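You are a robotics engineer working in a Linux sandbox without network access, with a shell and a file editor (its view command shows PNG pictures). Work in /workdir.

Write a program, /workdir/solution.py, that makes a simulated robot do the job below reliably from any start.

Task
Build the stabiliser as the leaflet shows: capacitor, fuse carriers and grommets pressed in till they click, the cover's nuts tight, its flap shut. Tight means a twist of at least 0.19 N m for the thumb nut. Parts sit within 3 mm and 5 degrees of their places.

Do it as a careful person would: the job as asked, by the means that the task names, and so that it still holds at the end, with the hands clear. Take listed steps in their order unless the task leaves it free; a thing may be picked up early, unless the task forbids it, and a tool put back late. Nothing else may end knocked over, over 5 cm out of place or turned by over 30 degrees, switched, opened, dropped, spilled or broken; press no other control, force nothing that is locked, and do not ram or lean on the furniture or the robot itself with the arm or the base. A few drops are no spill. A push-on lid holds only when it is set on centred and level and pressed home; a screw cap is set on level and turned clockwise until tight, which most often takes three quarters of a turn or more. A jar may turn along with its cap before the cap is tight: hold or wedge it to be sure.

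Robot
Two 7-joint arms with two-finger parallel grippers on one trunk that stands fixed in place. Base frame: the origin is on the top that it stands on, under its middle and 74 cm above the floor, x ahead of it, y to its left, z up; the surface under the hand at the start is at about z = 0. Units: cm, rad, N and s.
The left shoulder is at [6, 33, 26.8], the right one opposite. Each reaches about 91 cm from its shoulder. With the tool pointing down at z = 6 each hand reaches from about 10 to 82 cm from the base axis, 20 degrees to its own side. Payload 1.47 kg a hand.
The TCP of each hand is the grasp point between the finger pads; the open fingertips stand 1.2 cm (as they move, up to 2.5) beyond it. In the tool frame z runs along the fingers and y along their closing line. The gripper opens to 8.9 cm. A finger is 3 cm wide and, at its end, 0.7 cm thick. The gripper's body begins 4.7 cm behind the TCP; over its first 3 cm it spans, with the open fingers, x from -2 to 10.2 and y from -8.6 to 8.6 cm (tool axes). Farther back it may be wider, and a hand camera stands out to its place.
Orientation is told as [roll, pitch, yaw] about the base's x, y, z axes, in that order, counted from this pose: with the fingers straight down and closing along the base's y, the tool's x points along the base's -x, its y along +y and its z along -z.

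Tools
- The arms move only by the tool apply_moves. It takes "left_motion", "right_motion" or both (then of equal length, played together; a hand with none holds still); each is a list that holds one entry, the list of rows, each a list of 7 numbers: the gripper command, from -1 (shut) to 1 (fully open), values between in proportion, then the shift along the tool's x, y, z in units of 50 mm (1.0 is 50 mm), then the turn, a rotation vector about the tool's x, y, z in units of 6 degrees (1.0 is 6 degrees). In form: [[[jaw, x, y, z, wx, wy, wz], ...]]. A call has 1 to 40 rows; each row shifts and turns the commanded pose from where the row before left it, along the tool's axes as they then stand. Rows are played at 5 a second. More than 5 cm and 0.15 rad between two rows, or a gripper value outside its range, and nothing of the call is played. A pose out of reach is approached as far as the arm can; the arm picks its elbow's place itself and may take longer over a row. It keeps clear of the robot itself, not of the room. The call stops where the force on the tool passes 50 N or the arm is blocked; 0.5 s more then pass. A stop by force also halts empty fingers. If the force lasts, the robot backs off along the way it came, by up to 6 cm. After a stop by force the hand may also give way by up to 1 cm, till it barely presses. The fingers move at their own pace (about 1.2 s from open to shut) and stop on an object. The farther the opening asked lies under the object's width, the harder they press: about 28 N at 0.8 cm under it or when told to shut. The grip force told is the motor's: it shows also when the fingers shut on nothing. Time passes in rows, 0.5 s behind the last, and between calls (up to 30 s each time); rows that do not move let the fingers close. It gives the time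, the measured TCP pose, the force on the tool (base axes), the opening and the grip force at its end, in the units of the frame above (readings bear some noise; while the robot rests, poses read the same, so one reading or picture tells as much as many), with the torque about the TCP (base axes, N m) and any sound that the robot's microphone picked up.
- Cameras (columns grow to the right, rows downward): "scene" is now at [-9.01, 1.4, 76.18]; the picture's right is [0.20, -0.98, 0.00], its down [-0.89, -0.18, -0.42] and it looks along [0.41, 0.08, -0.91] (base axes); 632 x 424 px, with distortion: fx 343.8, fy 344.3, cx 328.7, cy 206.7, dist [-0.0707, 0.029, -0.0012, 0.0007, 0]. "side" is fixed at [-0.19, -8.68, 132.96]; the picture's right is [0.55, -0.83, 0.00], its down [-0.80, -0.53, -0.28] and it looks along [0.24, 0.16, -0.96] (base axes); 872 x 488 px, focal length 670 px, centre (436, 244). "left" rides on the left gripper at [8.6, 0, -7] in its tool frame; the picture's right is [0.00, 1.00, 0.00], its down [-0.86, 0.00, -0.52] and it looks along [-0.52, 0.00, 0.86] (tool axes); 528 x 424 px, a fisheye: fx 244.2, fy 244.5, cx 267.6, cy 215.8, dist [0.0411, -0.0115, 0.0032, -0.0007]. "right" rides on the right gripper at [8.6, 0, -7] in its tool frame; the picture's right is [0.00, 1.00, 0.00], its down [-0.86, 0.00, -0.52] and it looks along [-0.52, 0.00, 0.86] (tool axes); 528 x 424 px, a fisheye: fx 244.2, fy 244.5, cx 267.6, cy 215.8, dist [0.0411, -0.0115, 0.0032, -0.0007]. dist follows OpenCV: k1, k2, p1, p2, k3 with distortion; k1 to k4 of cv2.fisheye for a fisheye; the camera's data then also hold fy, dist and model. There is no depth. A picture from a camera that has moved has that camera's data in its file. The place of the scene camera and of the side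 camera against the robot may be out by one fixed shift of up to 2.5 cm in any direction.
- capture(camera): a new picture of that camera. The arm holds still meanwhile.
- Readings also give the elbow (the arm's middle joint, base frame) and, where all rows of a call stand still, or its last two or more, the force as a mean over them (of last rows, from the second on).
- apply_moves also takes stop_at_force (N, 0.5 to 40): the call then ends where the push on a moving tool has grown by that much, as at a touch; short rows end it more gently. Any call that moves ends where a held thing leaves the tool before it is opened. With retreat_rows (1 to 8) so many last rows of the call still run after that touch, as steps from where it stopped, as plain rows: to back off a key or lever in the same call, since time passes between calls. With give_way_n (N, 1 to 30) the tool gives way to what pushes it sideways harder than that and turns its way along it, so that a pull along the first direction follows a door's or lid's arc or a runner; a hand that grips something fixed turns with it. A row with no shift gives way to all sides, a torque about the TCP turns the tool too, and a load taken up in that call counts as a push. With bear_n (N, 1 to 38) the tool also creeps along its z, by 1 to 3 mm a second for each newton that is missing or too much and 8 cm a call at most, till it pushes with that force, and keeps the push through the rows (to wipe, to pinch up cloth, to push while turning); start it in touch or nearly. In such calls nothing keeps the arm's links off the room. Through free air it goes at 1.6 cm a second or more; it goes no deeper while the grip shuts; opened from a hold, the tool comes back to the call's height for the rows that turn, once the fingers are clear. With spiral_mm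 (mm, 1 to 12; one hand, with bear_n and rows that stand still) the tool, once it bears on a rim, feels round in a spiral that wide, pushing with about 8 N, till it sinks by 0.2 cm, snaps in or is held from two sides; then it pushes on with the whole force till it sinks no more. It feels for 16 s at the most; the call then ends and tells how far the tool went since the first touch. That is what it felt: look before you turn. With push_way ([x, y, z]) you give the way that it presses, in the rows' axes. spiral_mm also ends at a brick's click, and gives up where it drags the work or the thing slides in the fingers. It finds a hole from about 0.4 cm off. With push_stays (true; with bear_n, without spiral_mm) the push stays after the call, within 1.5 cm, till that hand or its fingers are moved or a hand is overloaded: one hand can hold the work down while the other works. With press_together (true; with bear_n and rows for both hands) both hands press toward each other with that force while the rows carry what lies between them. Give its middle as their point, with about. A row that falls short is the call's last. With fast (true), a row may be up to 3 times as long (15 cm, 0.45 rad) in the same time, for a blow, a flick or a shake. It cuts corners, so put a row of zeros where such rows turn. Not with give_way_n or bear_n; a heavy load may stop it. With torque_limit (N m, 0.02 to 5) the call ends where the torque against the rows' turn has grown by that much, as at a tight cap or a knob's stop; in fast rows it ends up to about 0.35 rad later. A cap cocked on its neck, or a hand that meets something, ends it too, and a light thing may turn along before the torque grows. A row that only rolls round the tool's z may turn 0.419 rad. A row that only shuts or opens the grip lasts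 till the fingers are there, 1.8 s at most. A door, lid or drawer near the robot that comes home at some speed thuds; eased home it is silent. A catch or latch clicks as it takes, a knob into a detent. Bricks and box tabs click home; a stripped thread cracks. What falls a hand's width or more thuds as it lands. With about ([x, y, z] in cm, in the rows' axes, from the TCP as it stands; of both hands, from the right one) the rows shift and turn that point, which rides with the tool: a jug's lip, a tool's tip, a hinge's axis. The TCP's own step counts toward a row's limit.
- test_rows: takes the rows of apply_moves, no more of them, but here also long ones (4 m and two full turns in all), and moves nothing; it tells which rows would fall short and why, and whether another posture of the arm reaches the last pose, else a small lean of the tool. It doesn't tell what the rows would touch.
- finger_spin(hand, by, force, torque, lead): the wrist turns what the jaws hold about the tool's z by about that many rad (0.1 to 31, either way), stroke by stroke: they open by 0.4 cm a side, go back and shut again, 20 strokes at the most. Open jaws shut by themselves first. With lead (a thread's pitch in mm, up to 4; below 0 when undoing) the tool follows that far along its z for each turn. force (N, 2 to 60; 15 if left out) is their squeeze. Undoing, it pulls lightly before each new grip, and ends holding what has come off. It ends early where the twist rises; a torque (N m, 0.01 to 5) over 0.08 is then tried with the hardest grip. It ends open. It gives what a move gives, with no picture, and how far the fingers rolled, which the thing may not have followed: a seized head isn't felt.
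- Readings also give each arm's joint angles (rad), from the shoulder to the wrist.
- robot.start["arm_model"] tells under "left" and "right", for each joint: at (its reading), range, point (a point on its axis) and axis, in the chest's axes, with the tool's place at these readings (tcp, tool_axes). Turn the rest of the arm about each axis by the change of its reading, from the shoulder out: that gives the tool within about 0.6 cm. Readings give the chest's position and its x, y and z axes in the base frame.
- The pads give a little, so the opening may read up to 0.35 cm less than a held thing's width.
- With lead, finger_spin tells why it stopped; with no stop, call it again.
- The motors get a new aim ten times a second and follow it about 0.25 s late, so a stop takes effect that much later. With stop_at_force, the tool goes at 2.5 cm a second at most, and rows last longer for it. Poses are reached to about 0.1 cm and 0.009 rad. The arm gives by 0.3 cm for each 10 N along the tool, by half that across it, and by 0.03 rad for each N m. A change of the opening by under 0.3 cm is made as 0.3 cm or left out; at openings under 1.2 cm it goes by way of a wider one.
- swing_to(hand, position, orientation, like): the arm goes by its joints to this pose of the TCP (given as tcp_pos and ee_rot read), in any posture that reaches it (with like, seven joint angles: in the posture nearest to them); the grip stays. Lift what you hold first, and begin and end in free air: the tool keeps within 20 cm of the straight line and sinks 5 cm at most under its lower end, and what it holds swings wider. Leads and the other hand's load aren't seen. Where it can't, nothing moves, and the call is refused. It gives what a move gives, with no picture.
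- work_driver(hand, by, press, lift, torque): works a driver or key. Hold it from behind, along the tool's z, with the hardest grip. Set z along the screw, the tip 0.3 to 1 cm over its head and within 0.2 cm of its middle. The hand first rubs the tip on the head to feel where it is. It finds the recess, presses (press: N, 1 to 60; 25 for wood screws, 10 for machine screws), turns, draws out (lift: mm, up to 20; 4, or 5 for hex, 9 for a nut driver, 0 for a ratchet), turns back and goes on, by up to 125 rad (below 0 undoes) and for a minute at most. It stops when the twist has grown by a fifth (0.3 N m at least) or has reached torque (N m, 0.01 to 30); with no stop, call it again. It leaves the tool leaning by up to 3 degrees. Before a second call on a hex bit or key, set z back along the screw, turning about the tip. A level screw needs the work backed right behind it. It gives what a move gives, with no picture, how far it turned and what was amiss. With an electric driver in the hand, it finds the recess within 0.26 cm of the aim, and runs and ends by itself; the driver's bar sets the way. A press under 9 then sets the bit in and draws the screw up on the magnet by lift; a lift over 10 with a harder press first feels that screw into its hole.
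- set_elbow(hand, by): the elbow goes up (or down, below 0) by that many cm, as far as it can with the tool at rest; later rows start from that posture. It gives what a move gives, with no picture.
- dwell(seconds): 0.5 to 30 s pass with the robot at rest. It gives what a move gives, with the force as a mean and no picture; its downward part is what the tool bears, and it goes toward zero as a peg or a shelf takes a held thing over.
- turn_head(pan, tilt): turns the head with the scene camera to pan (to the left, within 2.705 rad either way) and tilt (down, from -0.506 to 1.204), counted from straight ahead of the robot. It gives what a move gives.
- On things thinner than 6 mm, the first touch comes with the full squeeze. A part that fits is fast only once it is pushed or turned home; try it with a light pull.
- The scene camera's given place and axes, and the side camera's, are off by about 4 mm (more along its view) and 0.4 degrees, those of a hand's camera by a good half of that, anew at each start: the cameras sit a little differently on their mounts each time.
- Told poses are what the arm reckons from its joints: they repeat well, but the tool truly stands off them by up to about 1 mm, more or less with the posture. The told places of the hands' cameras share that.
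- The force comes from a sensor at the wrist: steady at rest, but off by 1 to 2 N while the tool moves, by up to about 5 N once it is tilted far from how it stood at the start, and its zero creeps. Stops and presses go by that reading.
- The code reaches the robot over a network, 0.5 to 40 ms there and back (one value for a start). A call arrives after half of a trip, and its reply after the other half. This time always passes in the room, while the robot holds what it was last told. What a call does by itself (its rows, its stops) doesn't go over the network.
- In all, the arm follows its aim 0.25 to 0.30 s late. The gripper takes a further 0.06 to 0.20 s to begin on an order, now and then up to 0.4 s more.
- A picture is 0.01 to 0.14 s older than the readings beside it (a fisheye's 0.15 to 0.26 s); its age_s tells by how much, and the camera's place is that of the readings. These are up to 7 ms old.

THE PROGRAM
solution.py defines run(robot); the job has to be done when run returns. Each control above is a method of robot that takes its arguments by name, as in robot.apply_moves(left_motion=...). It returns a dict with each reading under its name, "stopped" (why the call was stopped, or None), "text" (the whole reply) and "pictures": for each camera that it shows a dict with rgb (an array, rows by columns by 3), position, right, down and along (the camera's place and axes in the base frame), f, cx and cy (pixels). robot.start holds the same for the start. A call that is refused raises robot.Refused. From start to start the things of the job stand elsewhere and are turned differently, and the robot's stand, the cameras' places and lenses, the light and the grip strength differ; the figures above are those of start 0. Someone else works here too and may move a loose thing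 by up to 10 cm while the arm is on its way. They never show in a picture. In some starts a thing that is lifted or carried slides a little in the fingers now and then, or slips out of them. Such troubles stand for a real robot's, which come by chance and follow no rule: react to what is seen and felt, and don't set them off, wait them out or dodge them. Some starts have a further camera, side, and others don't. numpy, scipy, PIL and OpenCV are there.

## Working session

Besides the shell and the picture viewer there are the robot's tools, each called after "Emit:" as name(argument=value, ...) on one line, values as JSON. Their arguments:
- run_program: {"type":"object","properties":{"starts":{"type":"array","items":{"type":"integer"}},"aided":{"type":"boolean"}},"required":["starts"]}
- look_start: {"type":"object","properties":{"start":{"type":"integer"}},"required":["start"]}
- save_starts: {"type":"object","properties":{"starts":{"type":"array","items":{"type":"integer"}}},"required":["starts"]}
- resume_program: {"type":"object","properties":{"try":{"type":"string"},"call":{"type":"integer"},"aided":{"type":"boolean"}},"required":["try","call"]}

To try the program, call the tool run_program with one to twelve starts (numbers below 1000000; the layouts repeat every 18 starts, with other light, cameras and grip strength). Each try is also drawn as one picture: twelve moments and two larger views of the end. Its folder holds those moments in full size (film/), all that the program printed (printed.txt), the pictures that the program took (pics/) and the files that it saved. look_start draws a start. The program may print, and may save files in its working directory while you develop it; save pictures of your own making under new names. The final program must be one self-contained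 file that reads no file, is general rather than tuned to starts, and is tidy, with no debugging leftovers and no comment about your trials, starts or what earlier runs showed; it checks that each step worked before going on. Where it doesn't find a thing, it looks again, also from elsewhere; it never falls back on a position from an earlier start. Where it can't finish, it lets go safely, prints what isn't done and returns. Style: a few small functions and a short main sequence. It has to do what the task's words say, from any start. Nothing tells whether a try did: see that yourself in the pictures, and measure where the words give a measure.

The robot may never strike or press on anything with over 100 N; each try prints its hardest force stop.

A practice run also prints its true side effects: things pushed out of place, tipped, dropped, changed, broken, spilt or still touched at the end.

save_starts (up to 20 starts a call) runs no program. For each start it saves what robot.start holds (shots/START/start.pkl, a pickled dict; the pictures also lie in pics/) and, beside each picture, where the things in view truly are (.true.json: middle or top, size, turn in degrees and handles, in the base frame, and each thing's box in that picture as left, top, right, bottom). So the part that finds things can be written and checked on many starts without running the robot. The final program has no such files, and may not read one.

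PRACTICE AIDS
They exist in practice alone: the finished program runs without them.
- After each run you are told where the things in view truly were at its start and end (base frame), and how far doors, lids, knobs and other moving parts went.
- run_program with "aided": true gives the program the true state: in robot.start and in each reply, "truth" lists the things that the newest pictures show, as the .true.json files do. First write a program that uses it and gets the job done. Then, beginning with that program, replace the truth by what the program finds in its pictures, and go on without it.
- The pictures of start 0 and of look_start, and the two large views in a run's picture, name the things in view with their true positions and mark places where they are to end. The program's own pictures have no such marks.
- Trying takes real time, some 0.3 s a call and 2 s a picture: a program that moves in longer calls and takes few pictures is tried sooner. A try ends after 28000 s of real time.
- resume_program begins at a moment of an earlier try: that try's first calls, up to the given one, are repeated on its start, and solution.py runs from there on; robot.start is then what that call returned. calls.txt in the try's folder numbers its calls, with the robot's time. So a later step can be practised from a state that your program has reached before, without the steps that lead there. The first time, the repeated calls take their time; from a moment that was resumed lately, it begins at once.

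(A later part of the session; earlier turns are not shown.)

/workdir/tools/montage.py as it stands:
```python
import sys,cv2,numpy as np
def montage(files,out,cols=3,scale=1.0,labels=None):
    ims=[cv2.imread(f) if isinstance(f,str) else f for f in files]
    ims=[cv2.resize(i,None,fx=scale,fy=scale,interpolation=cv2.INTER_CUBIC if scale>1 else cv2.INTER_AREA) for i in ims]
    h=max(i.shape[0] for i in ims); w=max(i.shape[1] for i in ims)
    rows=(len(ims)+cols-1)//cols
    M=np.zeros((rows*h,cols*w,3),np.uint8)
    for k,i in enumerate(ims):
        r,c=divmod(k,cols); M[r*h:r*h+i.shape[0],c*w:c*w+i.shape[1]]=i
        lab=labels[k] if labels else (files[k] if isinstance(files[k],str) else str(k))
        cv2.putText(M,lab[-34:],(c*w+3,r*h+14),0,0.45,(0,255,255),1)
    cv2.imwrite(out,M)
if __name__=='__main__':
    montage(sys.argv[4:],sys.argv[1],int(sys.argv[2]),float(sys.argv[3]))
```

View /workdir/v/m.png

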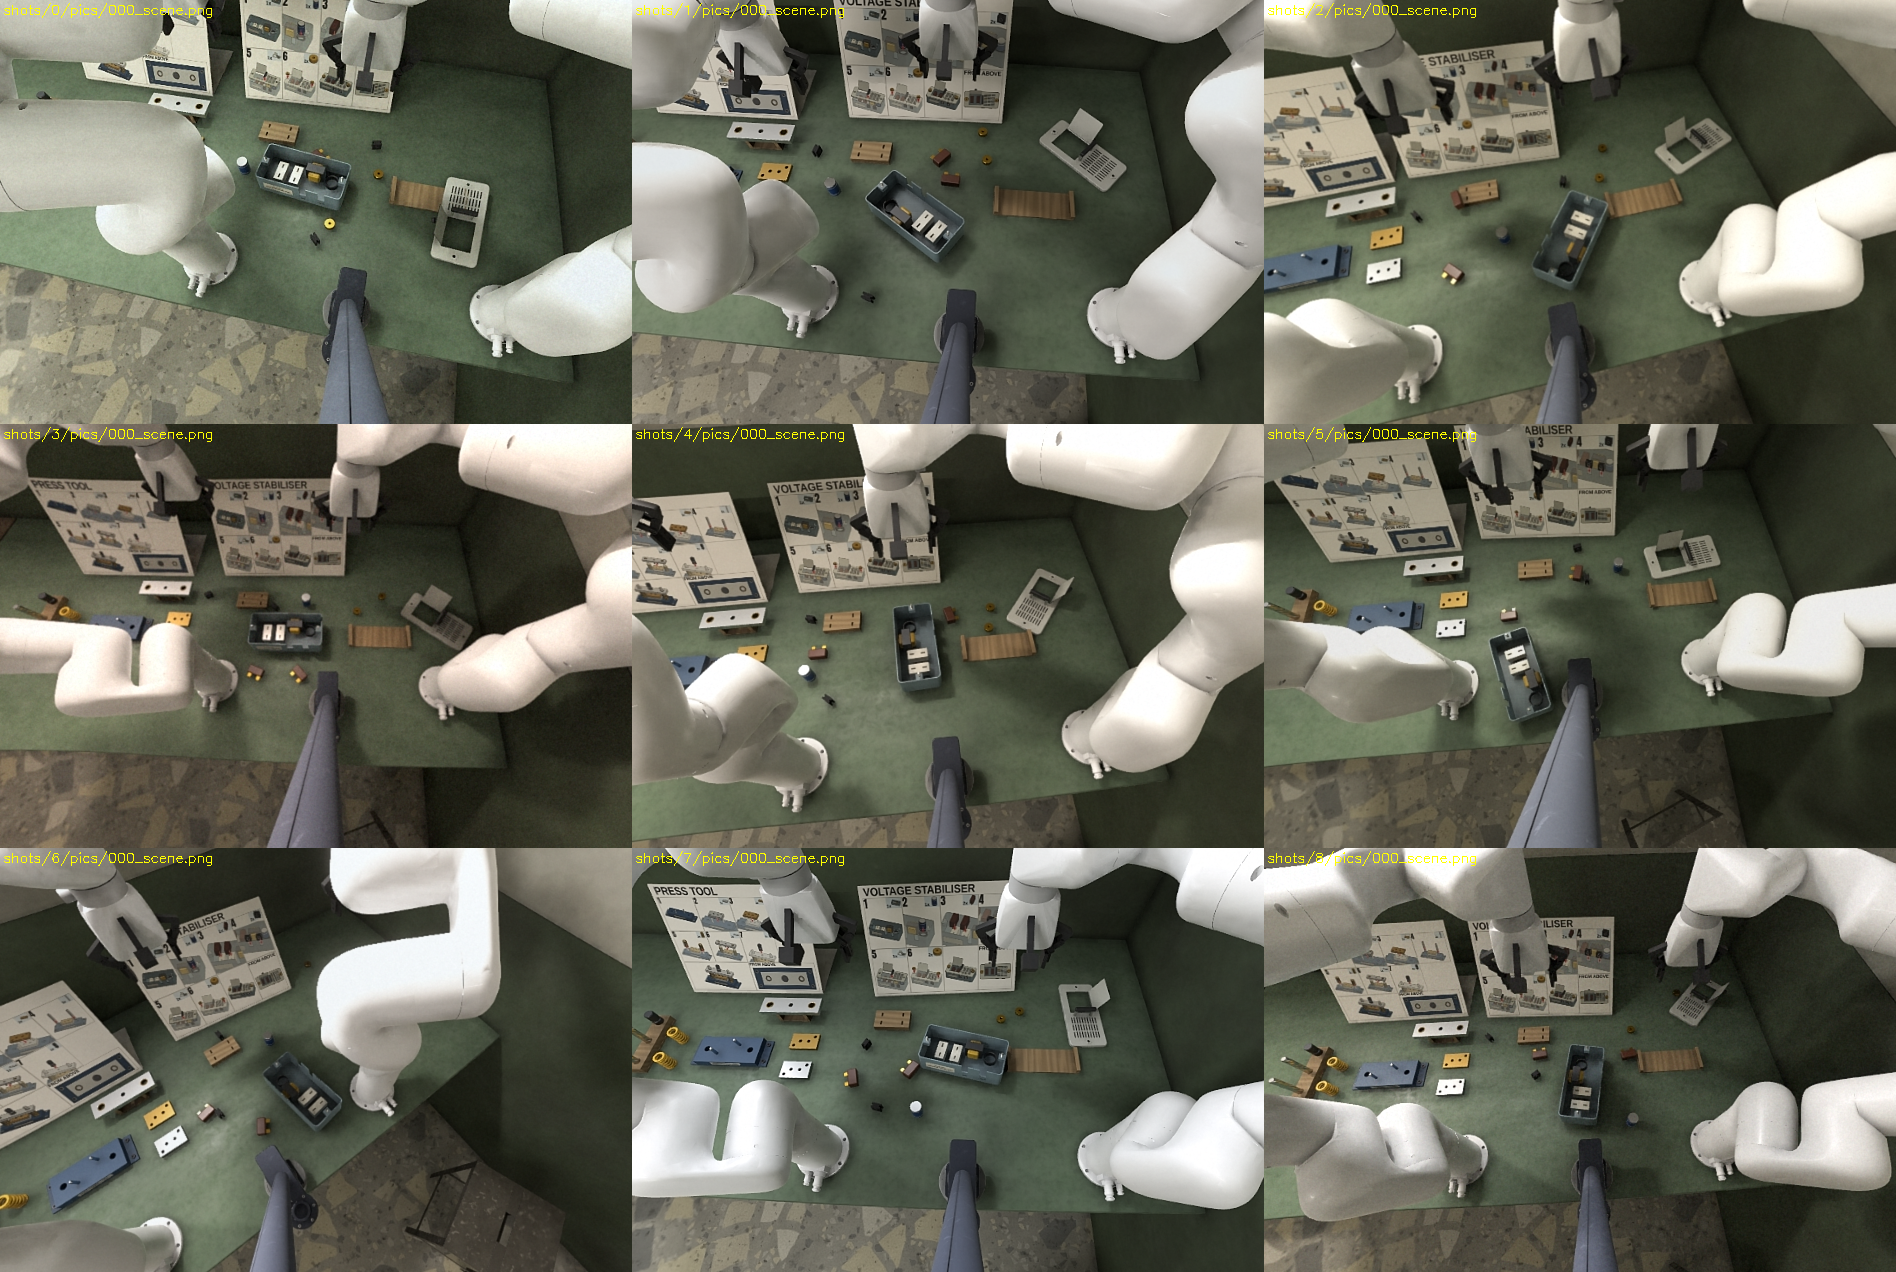

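View /workdir/v/m2.png

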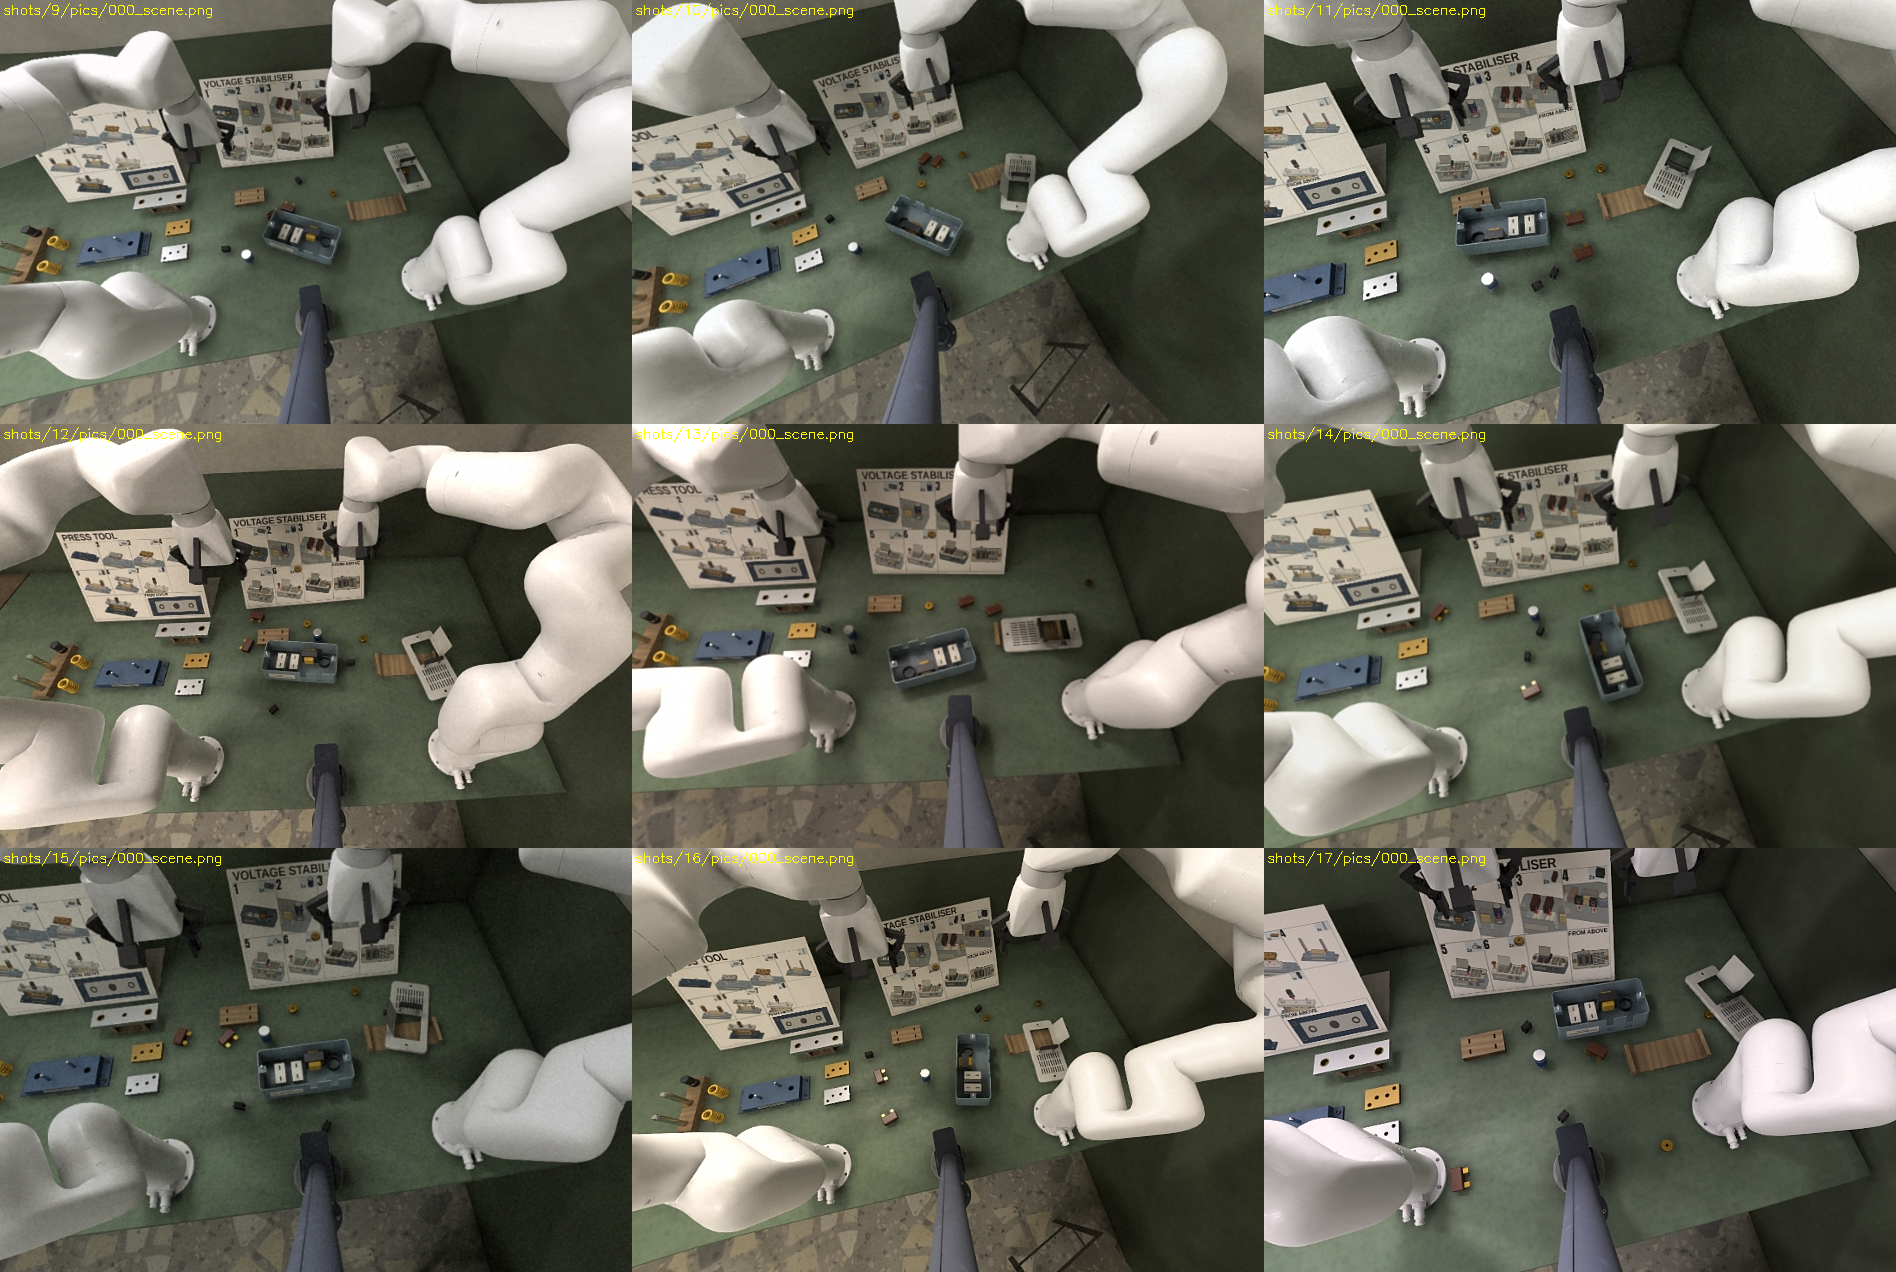

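```bash
cd /workdir; cat > solution.py <<'E'
import numpy as np, os, sys, time, pickle
from scipy.spatial.transform import Rotation as Rot
R0=np.diag([-1.,1,-1])
def run(robot):
    print(os.getcwd(), os.listdir('.'), os.path.exists('/workdir/tools'), sys.version, os.cpu_count())
    print([m for m in dir(robot) if not m.startswith('_')])
    print(robot.start['truth'])
    t=time.time(); a=np.random.rand(1000,1000); 
    for i in range(5): a@a
    print('mm',time.time()-t)
    def pose(r,h): return np.array(r[h+'_tcp_pos']), Rot.from_euler('xyz',r[h+'_ee_rot']).as_matrix()@R0
    r=robot.start
    def go(h,p,R,jaw=1):
        nonlocal r
        p0,Ra=pose(r,h); p=np.array(p,float)
        rv=Rot.from_matrix(Ra.T@R).as_rotvec()
        n=int(max(1,np.ceil(np.linalg.norm(p-p0)/3),np.ceil(np.linalg.norm(rv)/0.13)))
        rows=[];Rc=Ra
        for i in range(n):
            rows.append([jaw,*(Rc.T@(p-p0)/n/5),*(np.degrees(rv)/n/6)]); Rc=Rc@Rot.from_rotvec(rv/n).as_matrix()
        r=robot.apply_moves(**{h+'_motion':[[[float(x) for x in w] for w in rows]]})
        print(p,r['text'], list(r['pictures']), list(r))
    def ori(yaw,pitch=0): return Rot.from_euler('ZY',[yaw,pitch],degrees=True).as_matrix()@R0
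    go('left',[30,50,35],ori(0))
    for y in (5,14,23,31):
      for x,z in ((55,22),(51,12)):
        go('right',[x,y,z],ori(0,-15))
        c=robot.capture(camera='right')
    print(c['text'],list(c))
    print(robot.test_rows(right_motion=[[[1,0,0,0,0,0,30]]]))
E
```

```text
(no output)
```

Emit:
run_program(starts=[0], aided=true)

```text
start 0: the program ran to its end; ended at 13 s after 18 calls; force stops 0; side effects: none; picture: runs/002_start0/film.png
truly, at the start (base frame, cm): stabiliser case middle [29.7, 15.8, 4.1], turned -96.0 degrees; painted cover middle [26.4, -23.3, 3.3], turned -98.0 degrees; capacitor middle [30.5, 32.0, 2.3], turned -99.0 degrees; fuse carrier middle [21.2, 38.6, 1.0], turned -146.0 degrees; fuse carrier middle [37.7, 13.3, 1.0], turned -37.0 degrees; cable grommet middle [15.1, 10.0, 1.2], turned 45.0 degrees; cable grommet middle [44.1, -0.6, 1.2], turned -75.0 degrees; thumb nut middle [35.4, -2.3, 0.7], turned 5.0 degrees; thumb nut middle [19.6, 7.4, 0.7], turned -75.0 degrees; punch holder middle [45.1, 55.0, 2.8], turned -90.0 degrees; leaflet middle [64.8, 18.7, 13.3], turned -87.0 degrees; stripper plate middle [35.6, 50.0, 0.5], turned -90.0 degrees; fuse flap middle [23.0, -17.6, 4.7], turned to 112.6 degrees (shut 0.0, open 110.0); die plate middle [26.6, 50.0, 0.7], turned -90.0 degrees
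truly, at the end (base frame, cm): stabiliser case middle [29.7, 15.8, 4.1], turned -96.0 degrees; painted cover middle [26.4, -23.3, 3.3], turned -98.0 degrees; capacitor middle [30.5, 32.0, 2.3], turned -99.0 degrees; fuse carrier middle [21.2, 38.6, 1.0], turned -146.0 degrees; fuse carrier middle [37.7, 13.3, 1.0], turned -37.0 degrees; cable grommet middle [15.1, 10.0, 1.2], turned 45.0 degrees; cable grommet middle [44.1, -0.6, 1.2], turned -75.0 degrees; thumb nut middle [35.4, -2.3, 0.7], turned 5.0 degrees; thumb nut middle [19.6, 7.4, 0.7], turned -75.0 degrees; leaflet middle [64.8, 18.7, 13.3], turned -87.0 degrees; punch holder middle [45.1, 55.0, 2.8], turned -90.0 degrees; stripper plate middle [35.6, 50.0, 0.5], turned -90.0 degrees; die plate middle [26.6, 50.0, 0.7], turned -90.0 degrees
truly, parts that move: fuse flap turns from 0 (shut) to 110 (open) degrees: 112.6 at the start, 112.6 to 112.6 on the way, 112.6 at the end
ition: [0.0, 0.0, 26.81]
chest axes: [[1.0, 0.0, 0.0], [0.0, 1.0, 0.0], [0.0, 0.0, 1.0]]
head pan, tilt: [0.199, 1.14] [] ['stopped', 'text', 'time_s', 'left_tcp_pos', 'left_ee_rot', 'left_force', 'left_wrist_torque', 'left_gripper_width', 'left_gripper_force', 'left_joint angles', 'left_elbow', 'right_tcp_pos', 'right_ee_rot', 'right_force', 'right_wrist_torque', 'right_gripper_width', 'right_gripper_force', 'right_joint angles', 'right_elbow', 'right hand out of reach, approached as far as the arm can', "right joints allow a turn about the tool's z of", 'chest position', 'chest axes', 'head pan, tilt', 'truth', 'pictures']
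taken ['stopped', 'text', 'taken', 'truth', 'pictures']
{'stopped': None, 'text': 'every row is in reach', 'every row is in reach': '', 'truth': [{'name': 'stabiliser case', 'centre': [29.7, 15.8, 4.1], 'size': [21.4, 10.0, 8.2], 'yaw': -96.0, 'tilt': 0, 'foot_top_z': [0.0, 8.2]}, {'name': 'painted cover', 'centre': [26.4, -23.3, 3.3], 'size': [10.5, 22.0, 4.2], 'yaw': -98.0, 'tilt': 9, 'foot_top_z': [0.0, 6.6]}, {'name': 'capacitor', 'centre': [30.5, 32.0, 2.3], 'size': [2.8, 2.8, 4.5], 'yaw': -99.0, 'tilt': 0, 'foot_top_z': [0.0, 4.5]}, {'name': 'fuse carrier', 'centre': [21.2, 38.6, 1.0], 'size': [2.0, 4.6, 3.5], 'yaw': -146.0, 'tilt': 90, 'foot_top_z': [0.0, 2.0]}, {'name': 'fuse carrier', 'centre': [37.7, 13.3, 1.0], 'size': [2.0, 4.6, 3.5], 'yaw': -37.0, 'tilt': 90, 'foot_top_z': [0.0, 2.0]}, {'name': 'cable grommet', 'centre': [15.1, 10.0, 1.2], 'size': [2.4, 1.3, 2.4], 'yaw': 45.0, 'tilt': 0, 'foot_top_z': [0.0, 2.4]}, {'name': 'cable grommet', 'centre': [44.1, -0.6, 1.2], 'size': [2.4, 1.3, 2.4], 'yaw': -75.0, 'tilt': 0, 'foot_top_z': [0.0, 2.4]}, {'name': 'thumb nut', 'centre': [35.4, -2.3, 0.7], 'size': [2.5, 2.5, 1.4], 'yaw': 5.0, 'tilt': 0, 'foot_top_z': [0.0, 1.4]}, {'name': 'thumb nut', 'centre': [19.6, 7.4, 0.7], 'size': [2.5, 2.5, 1.4], 'yaw': -75.0, 'tilt': 0, 'foot_top_z': [0.0, 1.4]}, {'name': 'leaflet', 'centre': [64.8, 18.7, 13.3], 'size': [42.0, 19.3, 26.5], 'yaw': -87.0, 'tilt': 0, 'foot_top_z': [0.0, 26.5]}, {'name': 'punch holder', 'centre': [45.1, 55.0, 2.8], 'size': [17.2, 5.0, 4.0], 'yaw': -90.0, 'tilt': 0, 'foot_top_z': [0.8, 4.8]}, {'name': 'stripper plate', 'centre': [35.6, 50.0, 0.5], 'size': [7.8, 4.8, 1.0], 'yaw': -90.0, 'tilt': 0, 'foot_top_z': [0.0, 1.0]}, {'name': 'die plate', 'centre': [26.6, 50.0, 0.7], 'size': [7.8, 4.8, 1.4], 'yaw':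 -90.0, 'tilt': 0, 'foot_top_z': [0.0, 1.4]}], 'pictures': {}}
```

```bash
cd /workdir; ls runs/002_start0 runs/002_start0/pics; head -c 600 runs/002_start0/printed.txt; echo; grep -v -e '^left' -e chest -e head runs/002_start0/printed.txt | tail -n +4| head -60; cat runs/002_start0/calls.txt | cut -c1-150
```

```text
runs/002_start0:
calls.txt
film
film.png
pics
printed.txt
solution.py

runs/002_start0/pics:
000_left.json
000_left.png
000_right.json
000_right.png
000_scene.json
000_scene.png
000_side.json
000_side.png
003_right.json
003_right.png
006_right.json
006_right.png
008_right.json
008_right.png
010_right.json
010_right.png
012_right.json
012_right.png
015_right.json
015_right.png
017_right.json
017_right.png
019_right.json
019_right.png
/workdir/runs/002_start0 ['.link', 'solution.py', 'printed.txt', 'pics'] True 3.13.15 (main, Aug  5 2026, 12:25:43) [GCC 15.3.0] 2
['Refused', 'start']
[{'name': 'stabiliser case', 'centre': [29.7, 15.8, 4.1], 'size': [21.4, 10.0, 8.2], 'yaw': -96.0, 'tilt': 0, 'foot_top_z': [0.0, 8.2]}, {'name': 'painted cover', 'centre': [26.4, -23.3, 3.3], 'size': [10.5, 22.0, 4.2], 'yaw': -98.0, 'tilt': 9, 'foot_top_z': [0.0, 6.6]}, {'name': 'capacitor', 'centre': [30.5, 32.0, 2.3], 'size': [2.8, 2.8, 4.5], 'yaw': -99.0, 'tilt': 0, 'foot_top_z': [0.0, 4.5]}, {'name': 'fuse carrier', 'centre': [21.2, 38.6, 
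mm 0.12493681907653809
[30. 50. 35.] time_s: 1.9
right_tcp_pos: [38.92, 3.88, 29.08]
right_ee_rot: [0.0, 0.0, 0.002]
right_force: [0.0, 0.0, 0.1]
right_wrist_torque: [0.0, -0.01, 0.0]
right_gripper_width: 8.89
right_gripper_force: 0.1
right_joint angles: [0.757, 0.052, 0.087, 1.799, -0.005, 1.29, -2.299]
right_elbow: [10.61, -28.01, 55.8]
[55.  5. 22.] time_s: 3.8
right_tcp_pos: [55.01, 5.0, 21.97]
right_ee_rot: [0.002, -0.258, 0.0]
right_force: [0.0, -0.1, -0.4]
right_wrist_torque: [0.04, -0.01, 0.01]
right_gripper_width: 8.89
right_gripper_force: 0.1
right_joint angles: [0.688, 0.368, 0.026, 1.648, -0.218, 0.939, -2.318]
right_elbow: [17.8, -23.11, 52.3]
right joints allow a turn about the tool's z of: [5.934, -0.873]
[51.  5. 12.] time_s: 5.2
right_tcp_pos: [51.03, 4.92, 12.05]
right_ee_rot: [0.001, -0.267, 0.0]
right_force: [0.3, -0.3, 0.4]
right_wrist_torque: [0.06, 0.06, 0.01]
right_gripper_width: 8.89
right_gripper_force: 0.1
right_joint angles: [0.723, 0.393, 0.024, 1.911, -0.309, 0.661, -2.169]
right_elbow: [17.99, -22.31, 51.89]
right joints allow a turn about the tool's z of: [6.109, -1.047]
[55. 14. 22.] time_s: 6.8
right_tcp_pos: [54.98, 14.12, 21.95]
right_ee_rot: [0.0, -0.263, -0.002]
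right_force: [0.1, -0.1, 0.3]
right_wrist_torque: [0.03, 0.03, 0.01]
right_gripper_width: 8.89
right_gripper_force: 0.0
right_joint angles: [0.801, 0.609, 0.033, 1.276, -0.239, 1.089, -2.22]
right_elbow: [20.49, -17.7, 47.8]
right joints allow a turn about the tool's z of: [5.76, -0.873]
[51. 14. 12.] time_s: 8.2
right_tcp_pos: [51.01, 13.95, 12.0]
right_ee_rot: [0.0, -0.263, -0.002]
right_force: [0.0, -0.2, 0.2]
right_wrist_torque: [0.07, 0.01, 0.02]
right_gripper_width: 8.89
right_gripper_force: 0.0
right_joint angles: [0.831, 0.599, 0.035, 1.58, -0.304, 0.813, -2.087]
right_elbow: [19.9, -17.51, 47.99]
right joints allow a turn about the tool's z of: [5.76, -1.047]
[55. 23. 22.] time_s: 10.0
right_tcp_pos: [54.77, 22.58, 21.51]
right_ee_rot: [0.0, -0.256, 0.0]
right_force: [0.2, 0.0, -0.2]
right_wrist_torque: [0.02, 0.03, 0.01]
right_gripper_width: 8.89
right_gripper_force: 0.0
right_joint angles: [0.908, 1.145, 0.044, 0.356, -0.243, 1.485, -2.217]
right_elbow: [23.61, -10.1, 34.08]
right hand out of reach, approached as far as the arm can: row 5 (row 5: the arm is stretched; short by 0.6 cm and 0.0 rad)
1 1.9 s apply_moves
2 3.8 s apply_moves
3 3.8 s capture
4 5.2 s apply_moves
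5 5.2 s capture
6 6.8 s apply_moves
7 6.8 s capture
8 8.2 s apply_moves
9 8.2 s capture
10 10.0 s apply_moves
11 10.0 s capture
12 11.4 s apply_moves
13 11.4 s capture
14 12.6 s apply_moves
15 12.6 s capture
16 13.4 s apply_moves
17 13.4 s capture
18 13.4 s test_rows
```

```bash
cd /workdir; python3 - <<'E'
import cv2,sys
sys.path.insert(0,'tools')
from montage import montage
fs=[f'runs/002_start0/pics/{n}_right.png' for n in ('003','008','012','006','010','015')]
montage([cv2.rotate(cv2.imread(f),cv2.ROTATE_180) for f in fs],'v/m.png',3,1.25)
E
```

```text
(no output)
```

View /workdir/v/m.png

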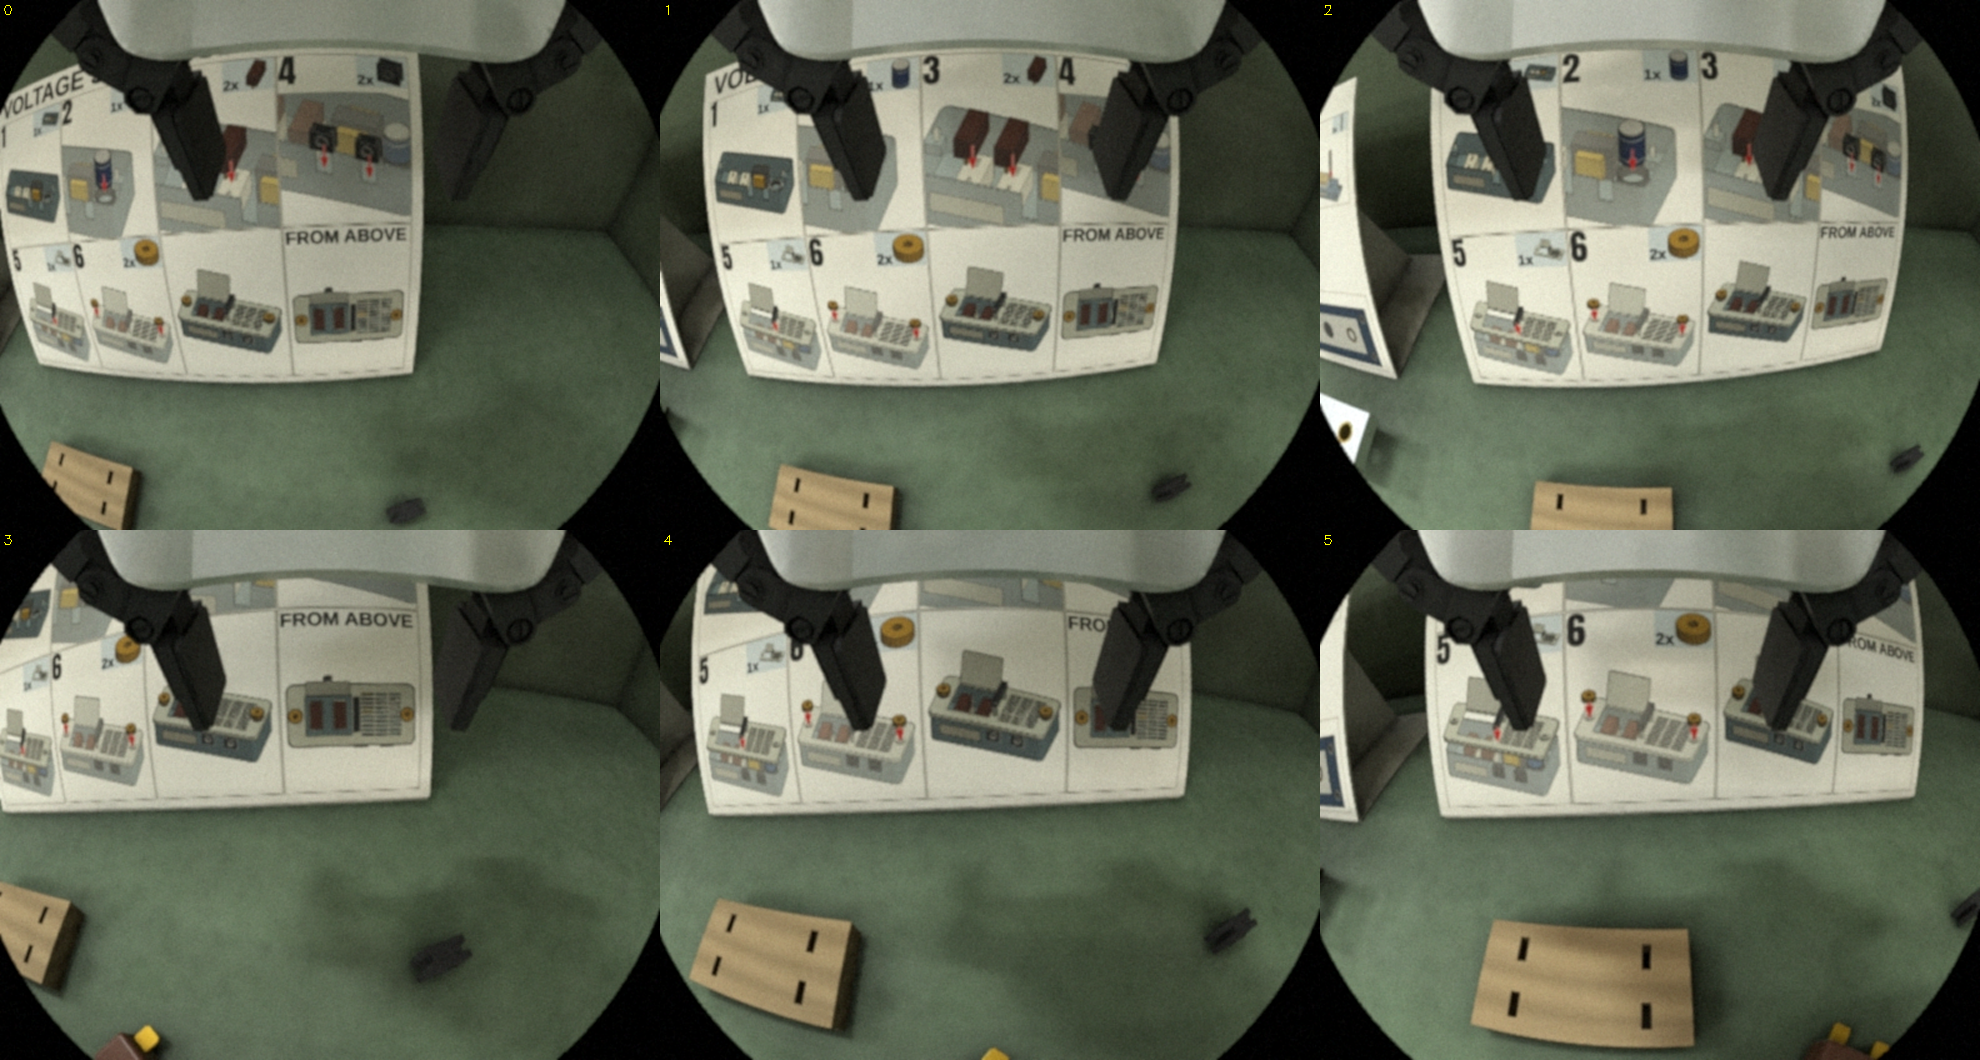

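```bash
cd /workdir; mkdir -p dev; cat > dev/lib.py <<'E'
import numpy as np, os, sys, time, pickle, cv2
from scipy.spatial.transform import Rotation as Rot
R0=np.diag([-1.,1,-1])
def rz(d): return Rot.from_euler('z',d,degrees=True).as_matrix()
def ry(d): return Rot.from_euler('y',d,degrees=True).as_matrix()
def rx(d): return Rot.from_euler('x',d,degrees=True).as_matrix()
def ori(yaw,pitch=0,roll=0): return rz(yaw)@ry(pitch)@rx(roll)@R0
class Arm:
    def __init__(s,robot,h):
        s.robot=robot;s.h=h;s.r=robot.start;s.p,s.R=s.read();s.jaw=np.clip(s.r[h+'_gripper_width']/8.9*2-1,-1,1) if s.r[h+'_gripper_force']<3 else -1
    def read(s): return np.array(s.r[s.h+'_tcp_pos']), Rot.from_euler('xyz',s.r[s.h+'_ee_rot']).as_matrix()@R0
    def __getitem__(s,k): return s.r.get(s.h+'_'+k)
    def brief(s):
        r=s.r;h=s.h
        extra=[l for l in r['text'].split('\n') if not l.startswith(('left_','right_','chest','head','time_s','left joints allow','right joints allow'))]
        return f"t={r.get('time_s')} p={s['tcp_pos']} rot={s['ee_rot']} F={s['force']} T={s['wrist_torque']} w={s['gripper_width']} gf={s['gripper_force']} stopped={r['stopped']} {extra}"
    def rows(s,p,R,step=3,rstep=0.13,jaw=None):
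        jaw=s.jaw if jaw is None else jaw
        rv=Rot.from_matrix(s.R.T@R).as_rotvec()
        n=int(max(1,np.ceil(np.linalg.norm(p-s.p)/step),np.ceil(np.linalg.norm(rv)/rstep)))
        rows=[];Rc=s.R
        for i in range(n):
            rows.append([float(x) for x in [jaw,*(Rc.T@(p-s.p)/n/5),*(np.degrees(rv)/n/6)]]); Rc=Rc@Rot.from_rotvec(rv/n).as_matrix()
        return rows
    def go(s,p=None,R=None,w=None,step=3,rstep=0.13,hold=0,quiet=False,**kw):
        p=s.p if p is None else np.array(p,float); R=s.R if R is None else R
        if w is not None: s.jaw=float(np.clip(w/8.9*2-1,-1,1))
        rows=s.rows(p,R,step,rstep)+[[float(s.jaw),0,0,0,0,0,0]]*hold
        for i in range(0,len(rows),40):
            s.r=s.robot.apply_moves(**{s.h+'_motion':[rows[i:i+40]]},**kw)
        s.p,s.R=p,R
        if s.r['stopped'] or 'out of reach' in s.r['text'] or 'bear_n' in kw: s.p,s.R=s.read()
        if not quiet: print('go',s.h,np.round(p,2),kw,s.brief())
        return s.r
    def swing(s,p,R,**kw):
        s.r=s.robot.swing_to(hand=s.h,position=[float(x) for x in p],orientation=[float(x) for x in Rot.from_matrix(R@R0).as_euler('xyz')],**kw)
        s.p,s.R=np.array(p,float),R
        print('swing',s.h,np.round(p,2),s.brief(),s['joint angles'])
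    def snap(s):
        c=s.robot.capture(camera=s.h); s.truth=c.get('truth'); return c['pictures'][s.h]
    def look(s,target,dist,yaw,pitch,off=0):
        """camera looks at target from dist; pitch 31 = camera straight down"""
        R=ori(yaw,pitch); a=R@ry(off)@np.array([-.517,0,.856])
        p=np.array(target)-dist*a-R@np.array([8.6,0,-7])
        return p,R
def things(truth,name): return [t for t in truth if t['name']==name]
E
cat > solution.py <<'E'
import sys; sys.path.insert(0,'/workdir/dev')
from lib import *
def run(robot):
    L,R=Arm(robot,'left'),Arm(robot,'right')
    T=robot.start['truth']
    L.go([30,50,35])
    c=things(T,'stabiliser case')[0]; C=np.array(c['centre'])
    ax=rz(c['yaw'])[:,0]
    for yaw in (-96,-6,84,174):
        R.go(R.p*[1,1,0]+[0,0,25],ori(yaw-45 if yaw>-90 else yaw))
        R.go(*R.look(C,24,yaw,20,0),hold=2); R.snap()
        for d in (-6,0,6):
            p,Q=R.look(C+d*ax,15,yaw,15,10); p[2]=max(p[2],11.5)
            R.go(p,Q,hold=2); R.snap()
E
```

```text
(no output)
```

Emit:
run_program(starts=[7], aided=true)

```text
start 7: the program ran to its end; ended at 35 s after 37 calls; force stops 0; side effects: none; picture: runs/003_start7/film.png
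truly, at the start (base frame, cm): stabiliser case middle [31.2, 0.5, 4.1], turned -102.0 degrees; painted cover middle [47.3, -33.5, 2.1], turned 92.0 degrees; capacitor middle [16.4, 11.5, 2.3], turned -85.0 degrees; fuse carrier middle [24.7, 29.6, 1.0], turned -75.0 degrees; fuse carrier middle [27.9, 14.5, 1.0], turned -129.0 degrees; cable grommet middle [34.8, 27.1, 1.2], turned -28.0 degrees; cable grommet middle [17.0, 21.6, 1.2], turned -102.0 degrees; thumb nut middle [44.3, -9.8, 0.7], turned 75.0 degrees; thumb nut middle [47.2, -15.2, 0.7], turned 37.0 degrees; stripper plate middle [35.6, 45.0, 0.5], turned -90.0 degrees; punch holder middle [45.1, 50.0, 2.8], turned -90.0 degrees; die plate middle [26.6, 45.0, 0.7], turned -90.0 degrees; leaflet middle [63.2, 7.5, 13.3], turned -86.0 degrees; fuse flap middle [51.5, -38.4, 4.4], turned to 114.1 degrees (shut 0.0, open 110.0)
truly, at the end (base frame, cm): stabiliser case middle [31.2, 0.5, 4.1], turned -102.0 degrees; painted cover middle [47.3, -33.5, 2.1], turned 92.0 degrees; capacitor middle [16.4, 11.5, 2.3], turned -85.0 degrees; fuse carrier middle [24.7, 29.6, 1.0], turned -75.0 degrees; fuse carrier middle [27.9, 14.5, 1.0], turned -129.0 degrees; cable grommet middle [34.8, 27.1, 1.2], turned -28.0 degrees; cable grommet middle [17.0, 21.6, 1.2], turned -102.0 degrees; thumb nut middle [44.3, -9.8, 0.7], turned 75.0 degrees; thumb nut middle [47.2, -15.2, 0.7], turned 37.0 degrees; punch holder middle [45.1, 50.0, 2.8], turned -90.0 degrees; leaflet middle [63.2, 7.5, 13.3], turned -86.0 degrees; die plate middle [26.6, 45.0, 0.7], turned -90.0 degrees; stripper plate middle [35.6, 45.0, 0.5], turned -90.0 degrees; leaflet middle [62.4, 65.0, 13.3], turned -90.0 degrees
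truly, parts that move: fuse flap turns from 0 (shut) to 110 (open) degrees: 114.1 at the start, 114.1 to 114.1 on the way, 114.1 at the end
ne []
go right [34.82 -5.88 25.  ] {} t=22.9 p=[34.82, -5.92, 25.01] rot=[0.0, -0.003, 0.684] F=[0.2, 0.4, -0.5] T=[-0.05, 0.02, 0.01] w=8.88 gf=0.0 stopped=None []
go right [31.31  1.55 18.13] {} t=25.2 p=[31.36, 1.57, 18.11] rot=[0.004, 0.344, 1.468] F=[0.1, 0.5, -0.2] T=[-0.09, 0.01, 0.01] w=8.88 gf=0.1 stopped=None []
go right [32.96 11.24 11.5 ] {} t=27.0 p=[31.91, 4.73, 16.0] rot=[0.002, 0.321, 1.468] F=[0.0, 0.4, -0.2] T=[-0.07, 0.0, 0.01] w=8.88 gf=0.2 stopped=None ['right hand out of reach, approached as far as the arm can: row 2 (row 2: joint 1 at its end (1 is at the shoulder); short by 2.0 cm and 0.017 rad)']
go right [31.71  5.37 11.5 ] {} t=29.2 p=[31.77, 5.32, 11.37] rot=[-0.004, 0.256, 1.464] F=[0.2, 0.4, -0.1] T=[-0.07, 0.02, 0.01] w=8.88 gf=0.0 stopped=None []
go right [30.46 -0.5  11.5 ] {} t=30.6 p=[30.49, -0.45, 11.38] rot=[-0.004, 0.256, 1.464] F=[0.2, 0.9, -0.2] T=[-0.13, 0.03, 0.0] w=8.88 gf=0.1 stopped=None []
go right [30.46 -0.5  25.  ] {} t=32.2 p=[30.4, -0.55, 18.88] rot=[0.023, 0.115, 1.897] F=[-0.4, 0.5, -0.2] T=[-0.08, -0.05, 0.02] w=8.88 gf=0.0 stopped=None ['right hand out of reach, approached as far as the arm can: row 5 (row 5: joint 1, 7 at its end (1 is at the shoulder); short by 1.9 cm and 0.122 rad)']
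go right [30.15  0.61 18.13] {} t=33.0 p=[30.38, -0.55, 18.89] rot=[0.022, 0.117, 1.898] F=[0.0, 0.6, 0.0] T=[-0.08, 0.0, 0.0] w=8.88 gf=0.0 stopped=None ['right hand out of reach, approached as far as the arm can: row 1 (row 1: joint 1, 7 at its end (1 is at the shoulder); short by 0.2 cm and 0.122 rad)']
go right [27.58  6.88 11.5 ] {} t=33.8 p=[30.37, -0.55, 18.89] rot=[0.022, 0.117, 1.898] F=[0.0, 0.6, -0.1] T=[-0.09, 0.01, 0.0] w=8.88 gf=0.1 stopped=None ['right hand out of reach, approached as far as the arm can: row 1 (row 1: joint 1, 7 at its end (1 is at the shoulder); short by 1.2 cm and 0.122 rad)']
go right [26.33  1.01 11.5 ] {} t=34.5 p=[30.38, -0.55, 18.89] rot=[0.022, 0.117, 1.898] F=[-0.1, 0.5, -0.2] T=[-0.08, -0.01, 0.0] w=8.88 gf=0.0 stopped=None ['right hand out of reach, approached as far as the arm can: row 1 (row 1: joint 1, 7 at its end (1 is at the shoulder); short by 1.0 cm and 0.122 rad)']
go right [25.09 -4.86 11.5 ] {} t=35.3 p=[30.23, -0.63, 18.79] rot=[0.022, 0.117, 1.898] F=[0.0, 0.4, -0.2] T=[-0.05, 0.0, 0.0] w=8.88 gf=0.0 stopped=None ['right hand out of reach, approached as far as the arm can: row 1 (row 1: joint 1, 7 at its end (1 is at the shoulder); short by 1.0 cm and 0.122 rad)']
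```

```bash
cd /workdir; cut -c1-260 runs/003_start7/printed.txt | head -12; ls runs/003_start7/pics/*right.png | tail -n +2 | head -12 > /tmp/l; python3 tools/montage.py v/m.png 4 0.95 $(cat /tmp/l)
```

```text
go left [30. 50. 35.] {} t=2.2 p=[30.01, 50.01, 35.02] rot=[-0.003, -0.002, 0.0] F=[0.0, -0.1, -0.2] T=[0.03, 0.0, 0.0] w=8.88 gf=0.1 stopped=None []
go right [37.89 -9.92 25.  ] {} t=5.4 p=[37.92, -9.95, 24.91] rot=[0.0, -0.002, -1.676] F=[0.0, 0.1, -0.6] T=[-0.01, 0.0, 0.01] w=8.88 gf=0.1 stopped=None []
go right [31.09 -0.55 18.13] {} t=7.3 p=[31.07, -0.6, 18.08] rot=[0.001, 0.349, -1.674] F=[0.0, 0.1, -0.1] T=[0.0, 0.0, -0.01] w=8.88 gf=0.0 stopped=None []
go right [31.94  1.5  11.5 ] {} t=8.9 p=[31.94, 1.48, 11.47] rot=[0.004, 0.262, -1.67] F=[-0.1, 0.3, -0.1] T=[-0.03, -0.03, -0.01] w=8.88 gf=0.0 stopped=None []
go right [30.69 -4.37 11.5 ] {} t=10.5 p=[30.64, -4.33, 11.38] rot=[0.004, 0.264, -1.672] F=[0.0, 0.0, -0.2] T=[0.0, 0.01, -0.01] w=8.88 gf=0.0 stopped=None []
go right [ 29.44 -10.24  11.5 ] {} t=11.8 p=[29.46, -10.22, 11.41] rot=[0.004, 0.264, -1.672] F=[0.4, 0.5, -0.2] T=[-0.07, 0.05, 0.01] w=8.88 gf=0.1 stopped=None []
go right [ 29.44 -10.24  25.  ] {} t=13.8 p=[29.39, -10.3, 24.91] rot=[0.002, 0.002, -0.89] F=[0.0, -0.1, -0.4] T=[0.01, 0.01, 0.0] w=8.88 gf=0.1 stopped=None []
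go right [32.25  0.39 18.13] {} t=16.2 p=[32.26, 0.43, 18.01] rot=[0.004, 0.347, -0.101] F=[0.6, 0.2, -0.2] T=[-0.02, 0.09, 0.01] w=8.88 gf=0.1 stopped=None []
go right [37.31  5.86 11.5 ] {} t=17.9 p=[37.35, 5.87, 11.46] rot=[0.0, 0.262, -0.101] F=[0.0, -0.1, 0.1] T=[0.01, 0.0, 0.0] w=8.88 gf=0.1 stopped=None []
go right [ 3.607e+01 -1.000e-02  1.150e+01] {} t=19.3 p=[36.07, -0.0, 11.41] rot=[0.0, 0.262, -0.101] F=[0.4, 0.2, -0.5] T=[-0.01, 0.07, 0.01] w=8.88 gf=0.0 stopped=None []
go right [34.82 -5.88 11.5 ] {} t=20.9 p=[34.82, -5.87, 11.42] rot=[0.0, 0.262, -0.101] F=[0.3, 0.0, 0.0] T=[0.0, 0.05, 0.0] w=8.88 gf=0.0 stopped=None []
go right [34.82 -5.88 25.  ] {} t=22.9 p=[34.82, -5.92, 25.01] rot=[0.0, -0.003, 0.684] F=[0.2, 0.4, -0.5] T=[-0.05, 0.02, 0.01] w=8.88 gf=0.0 stopped=None []
```

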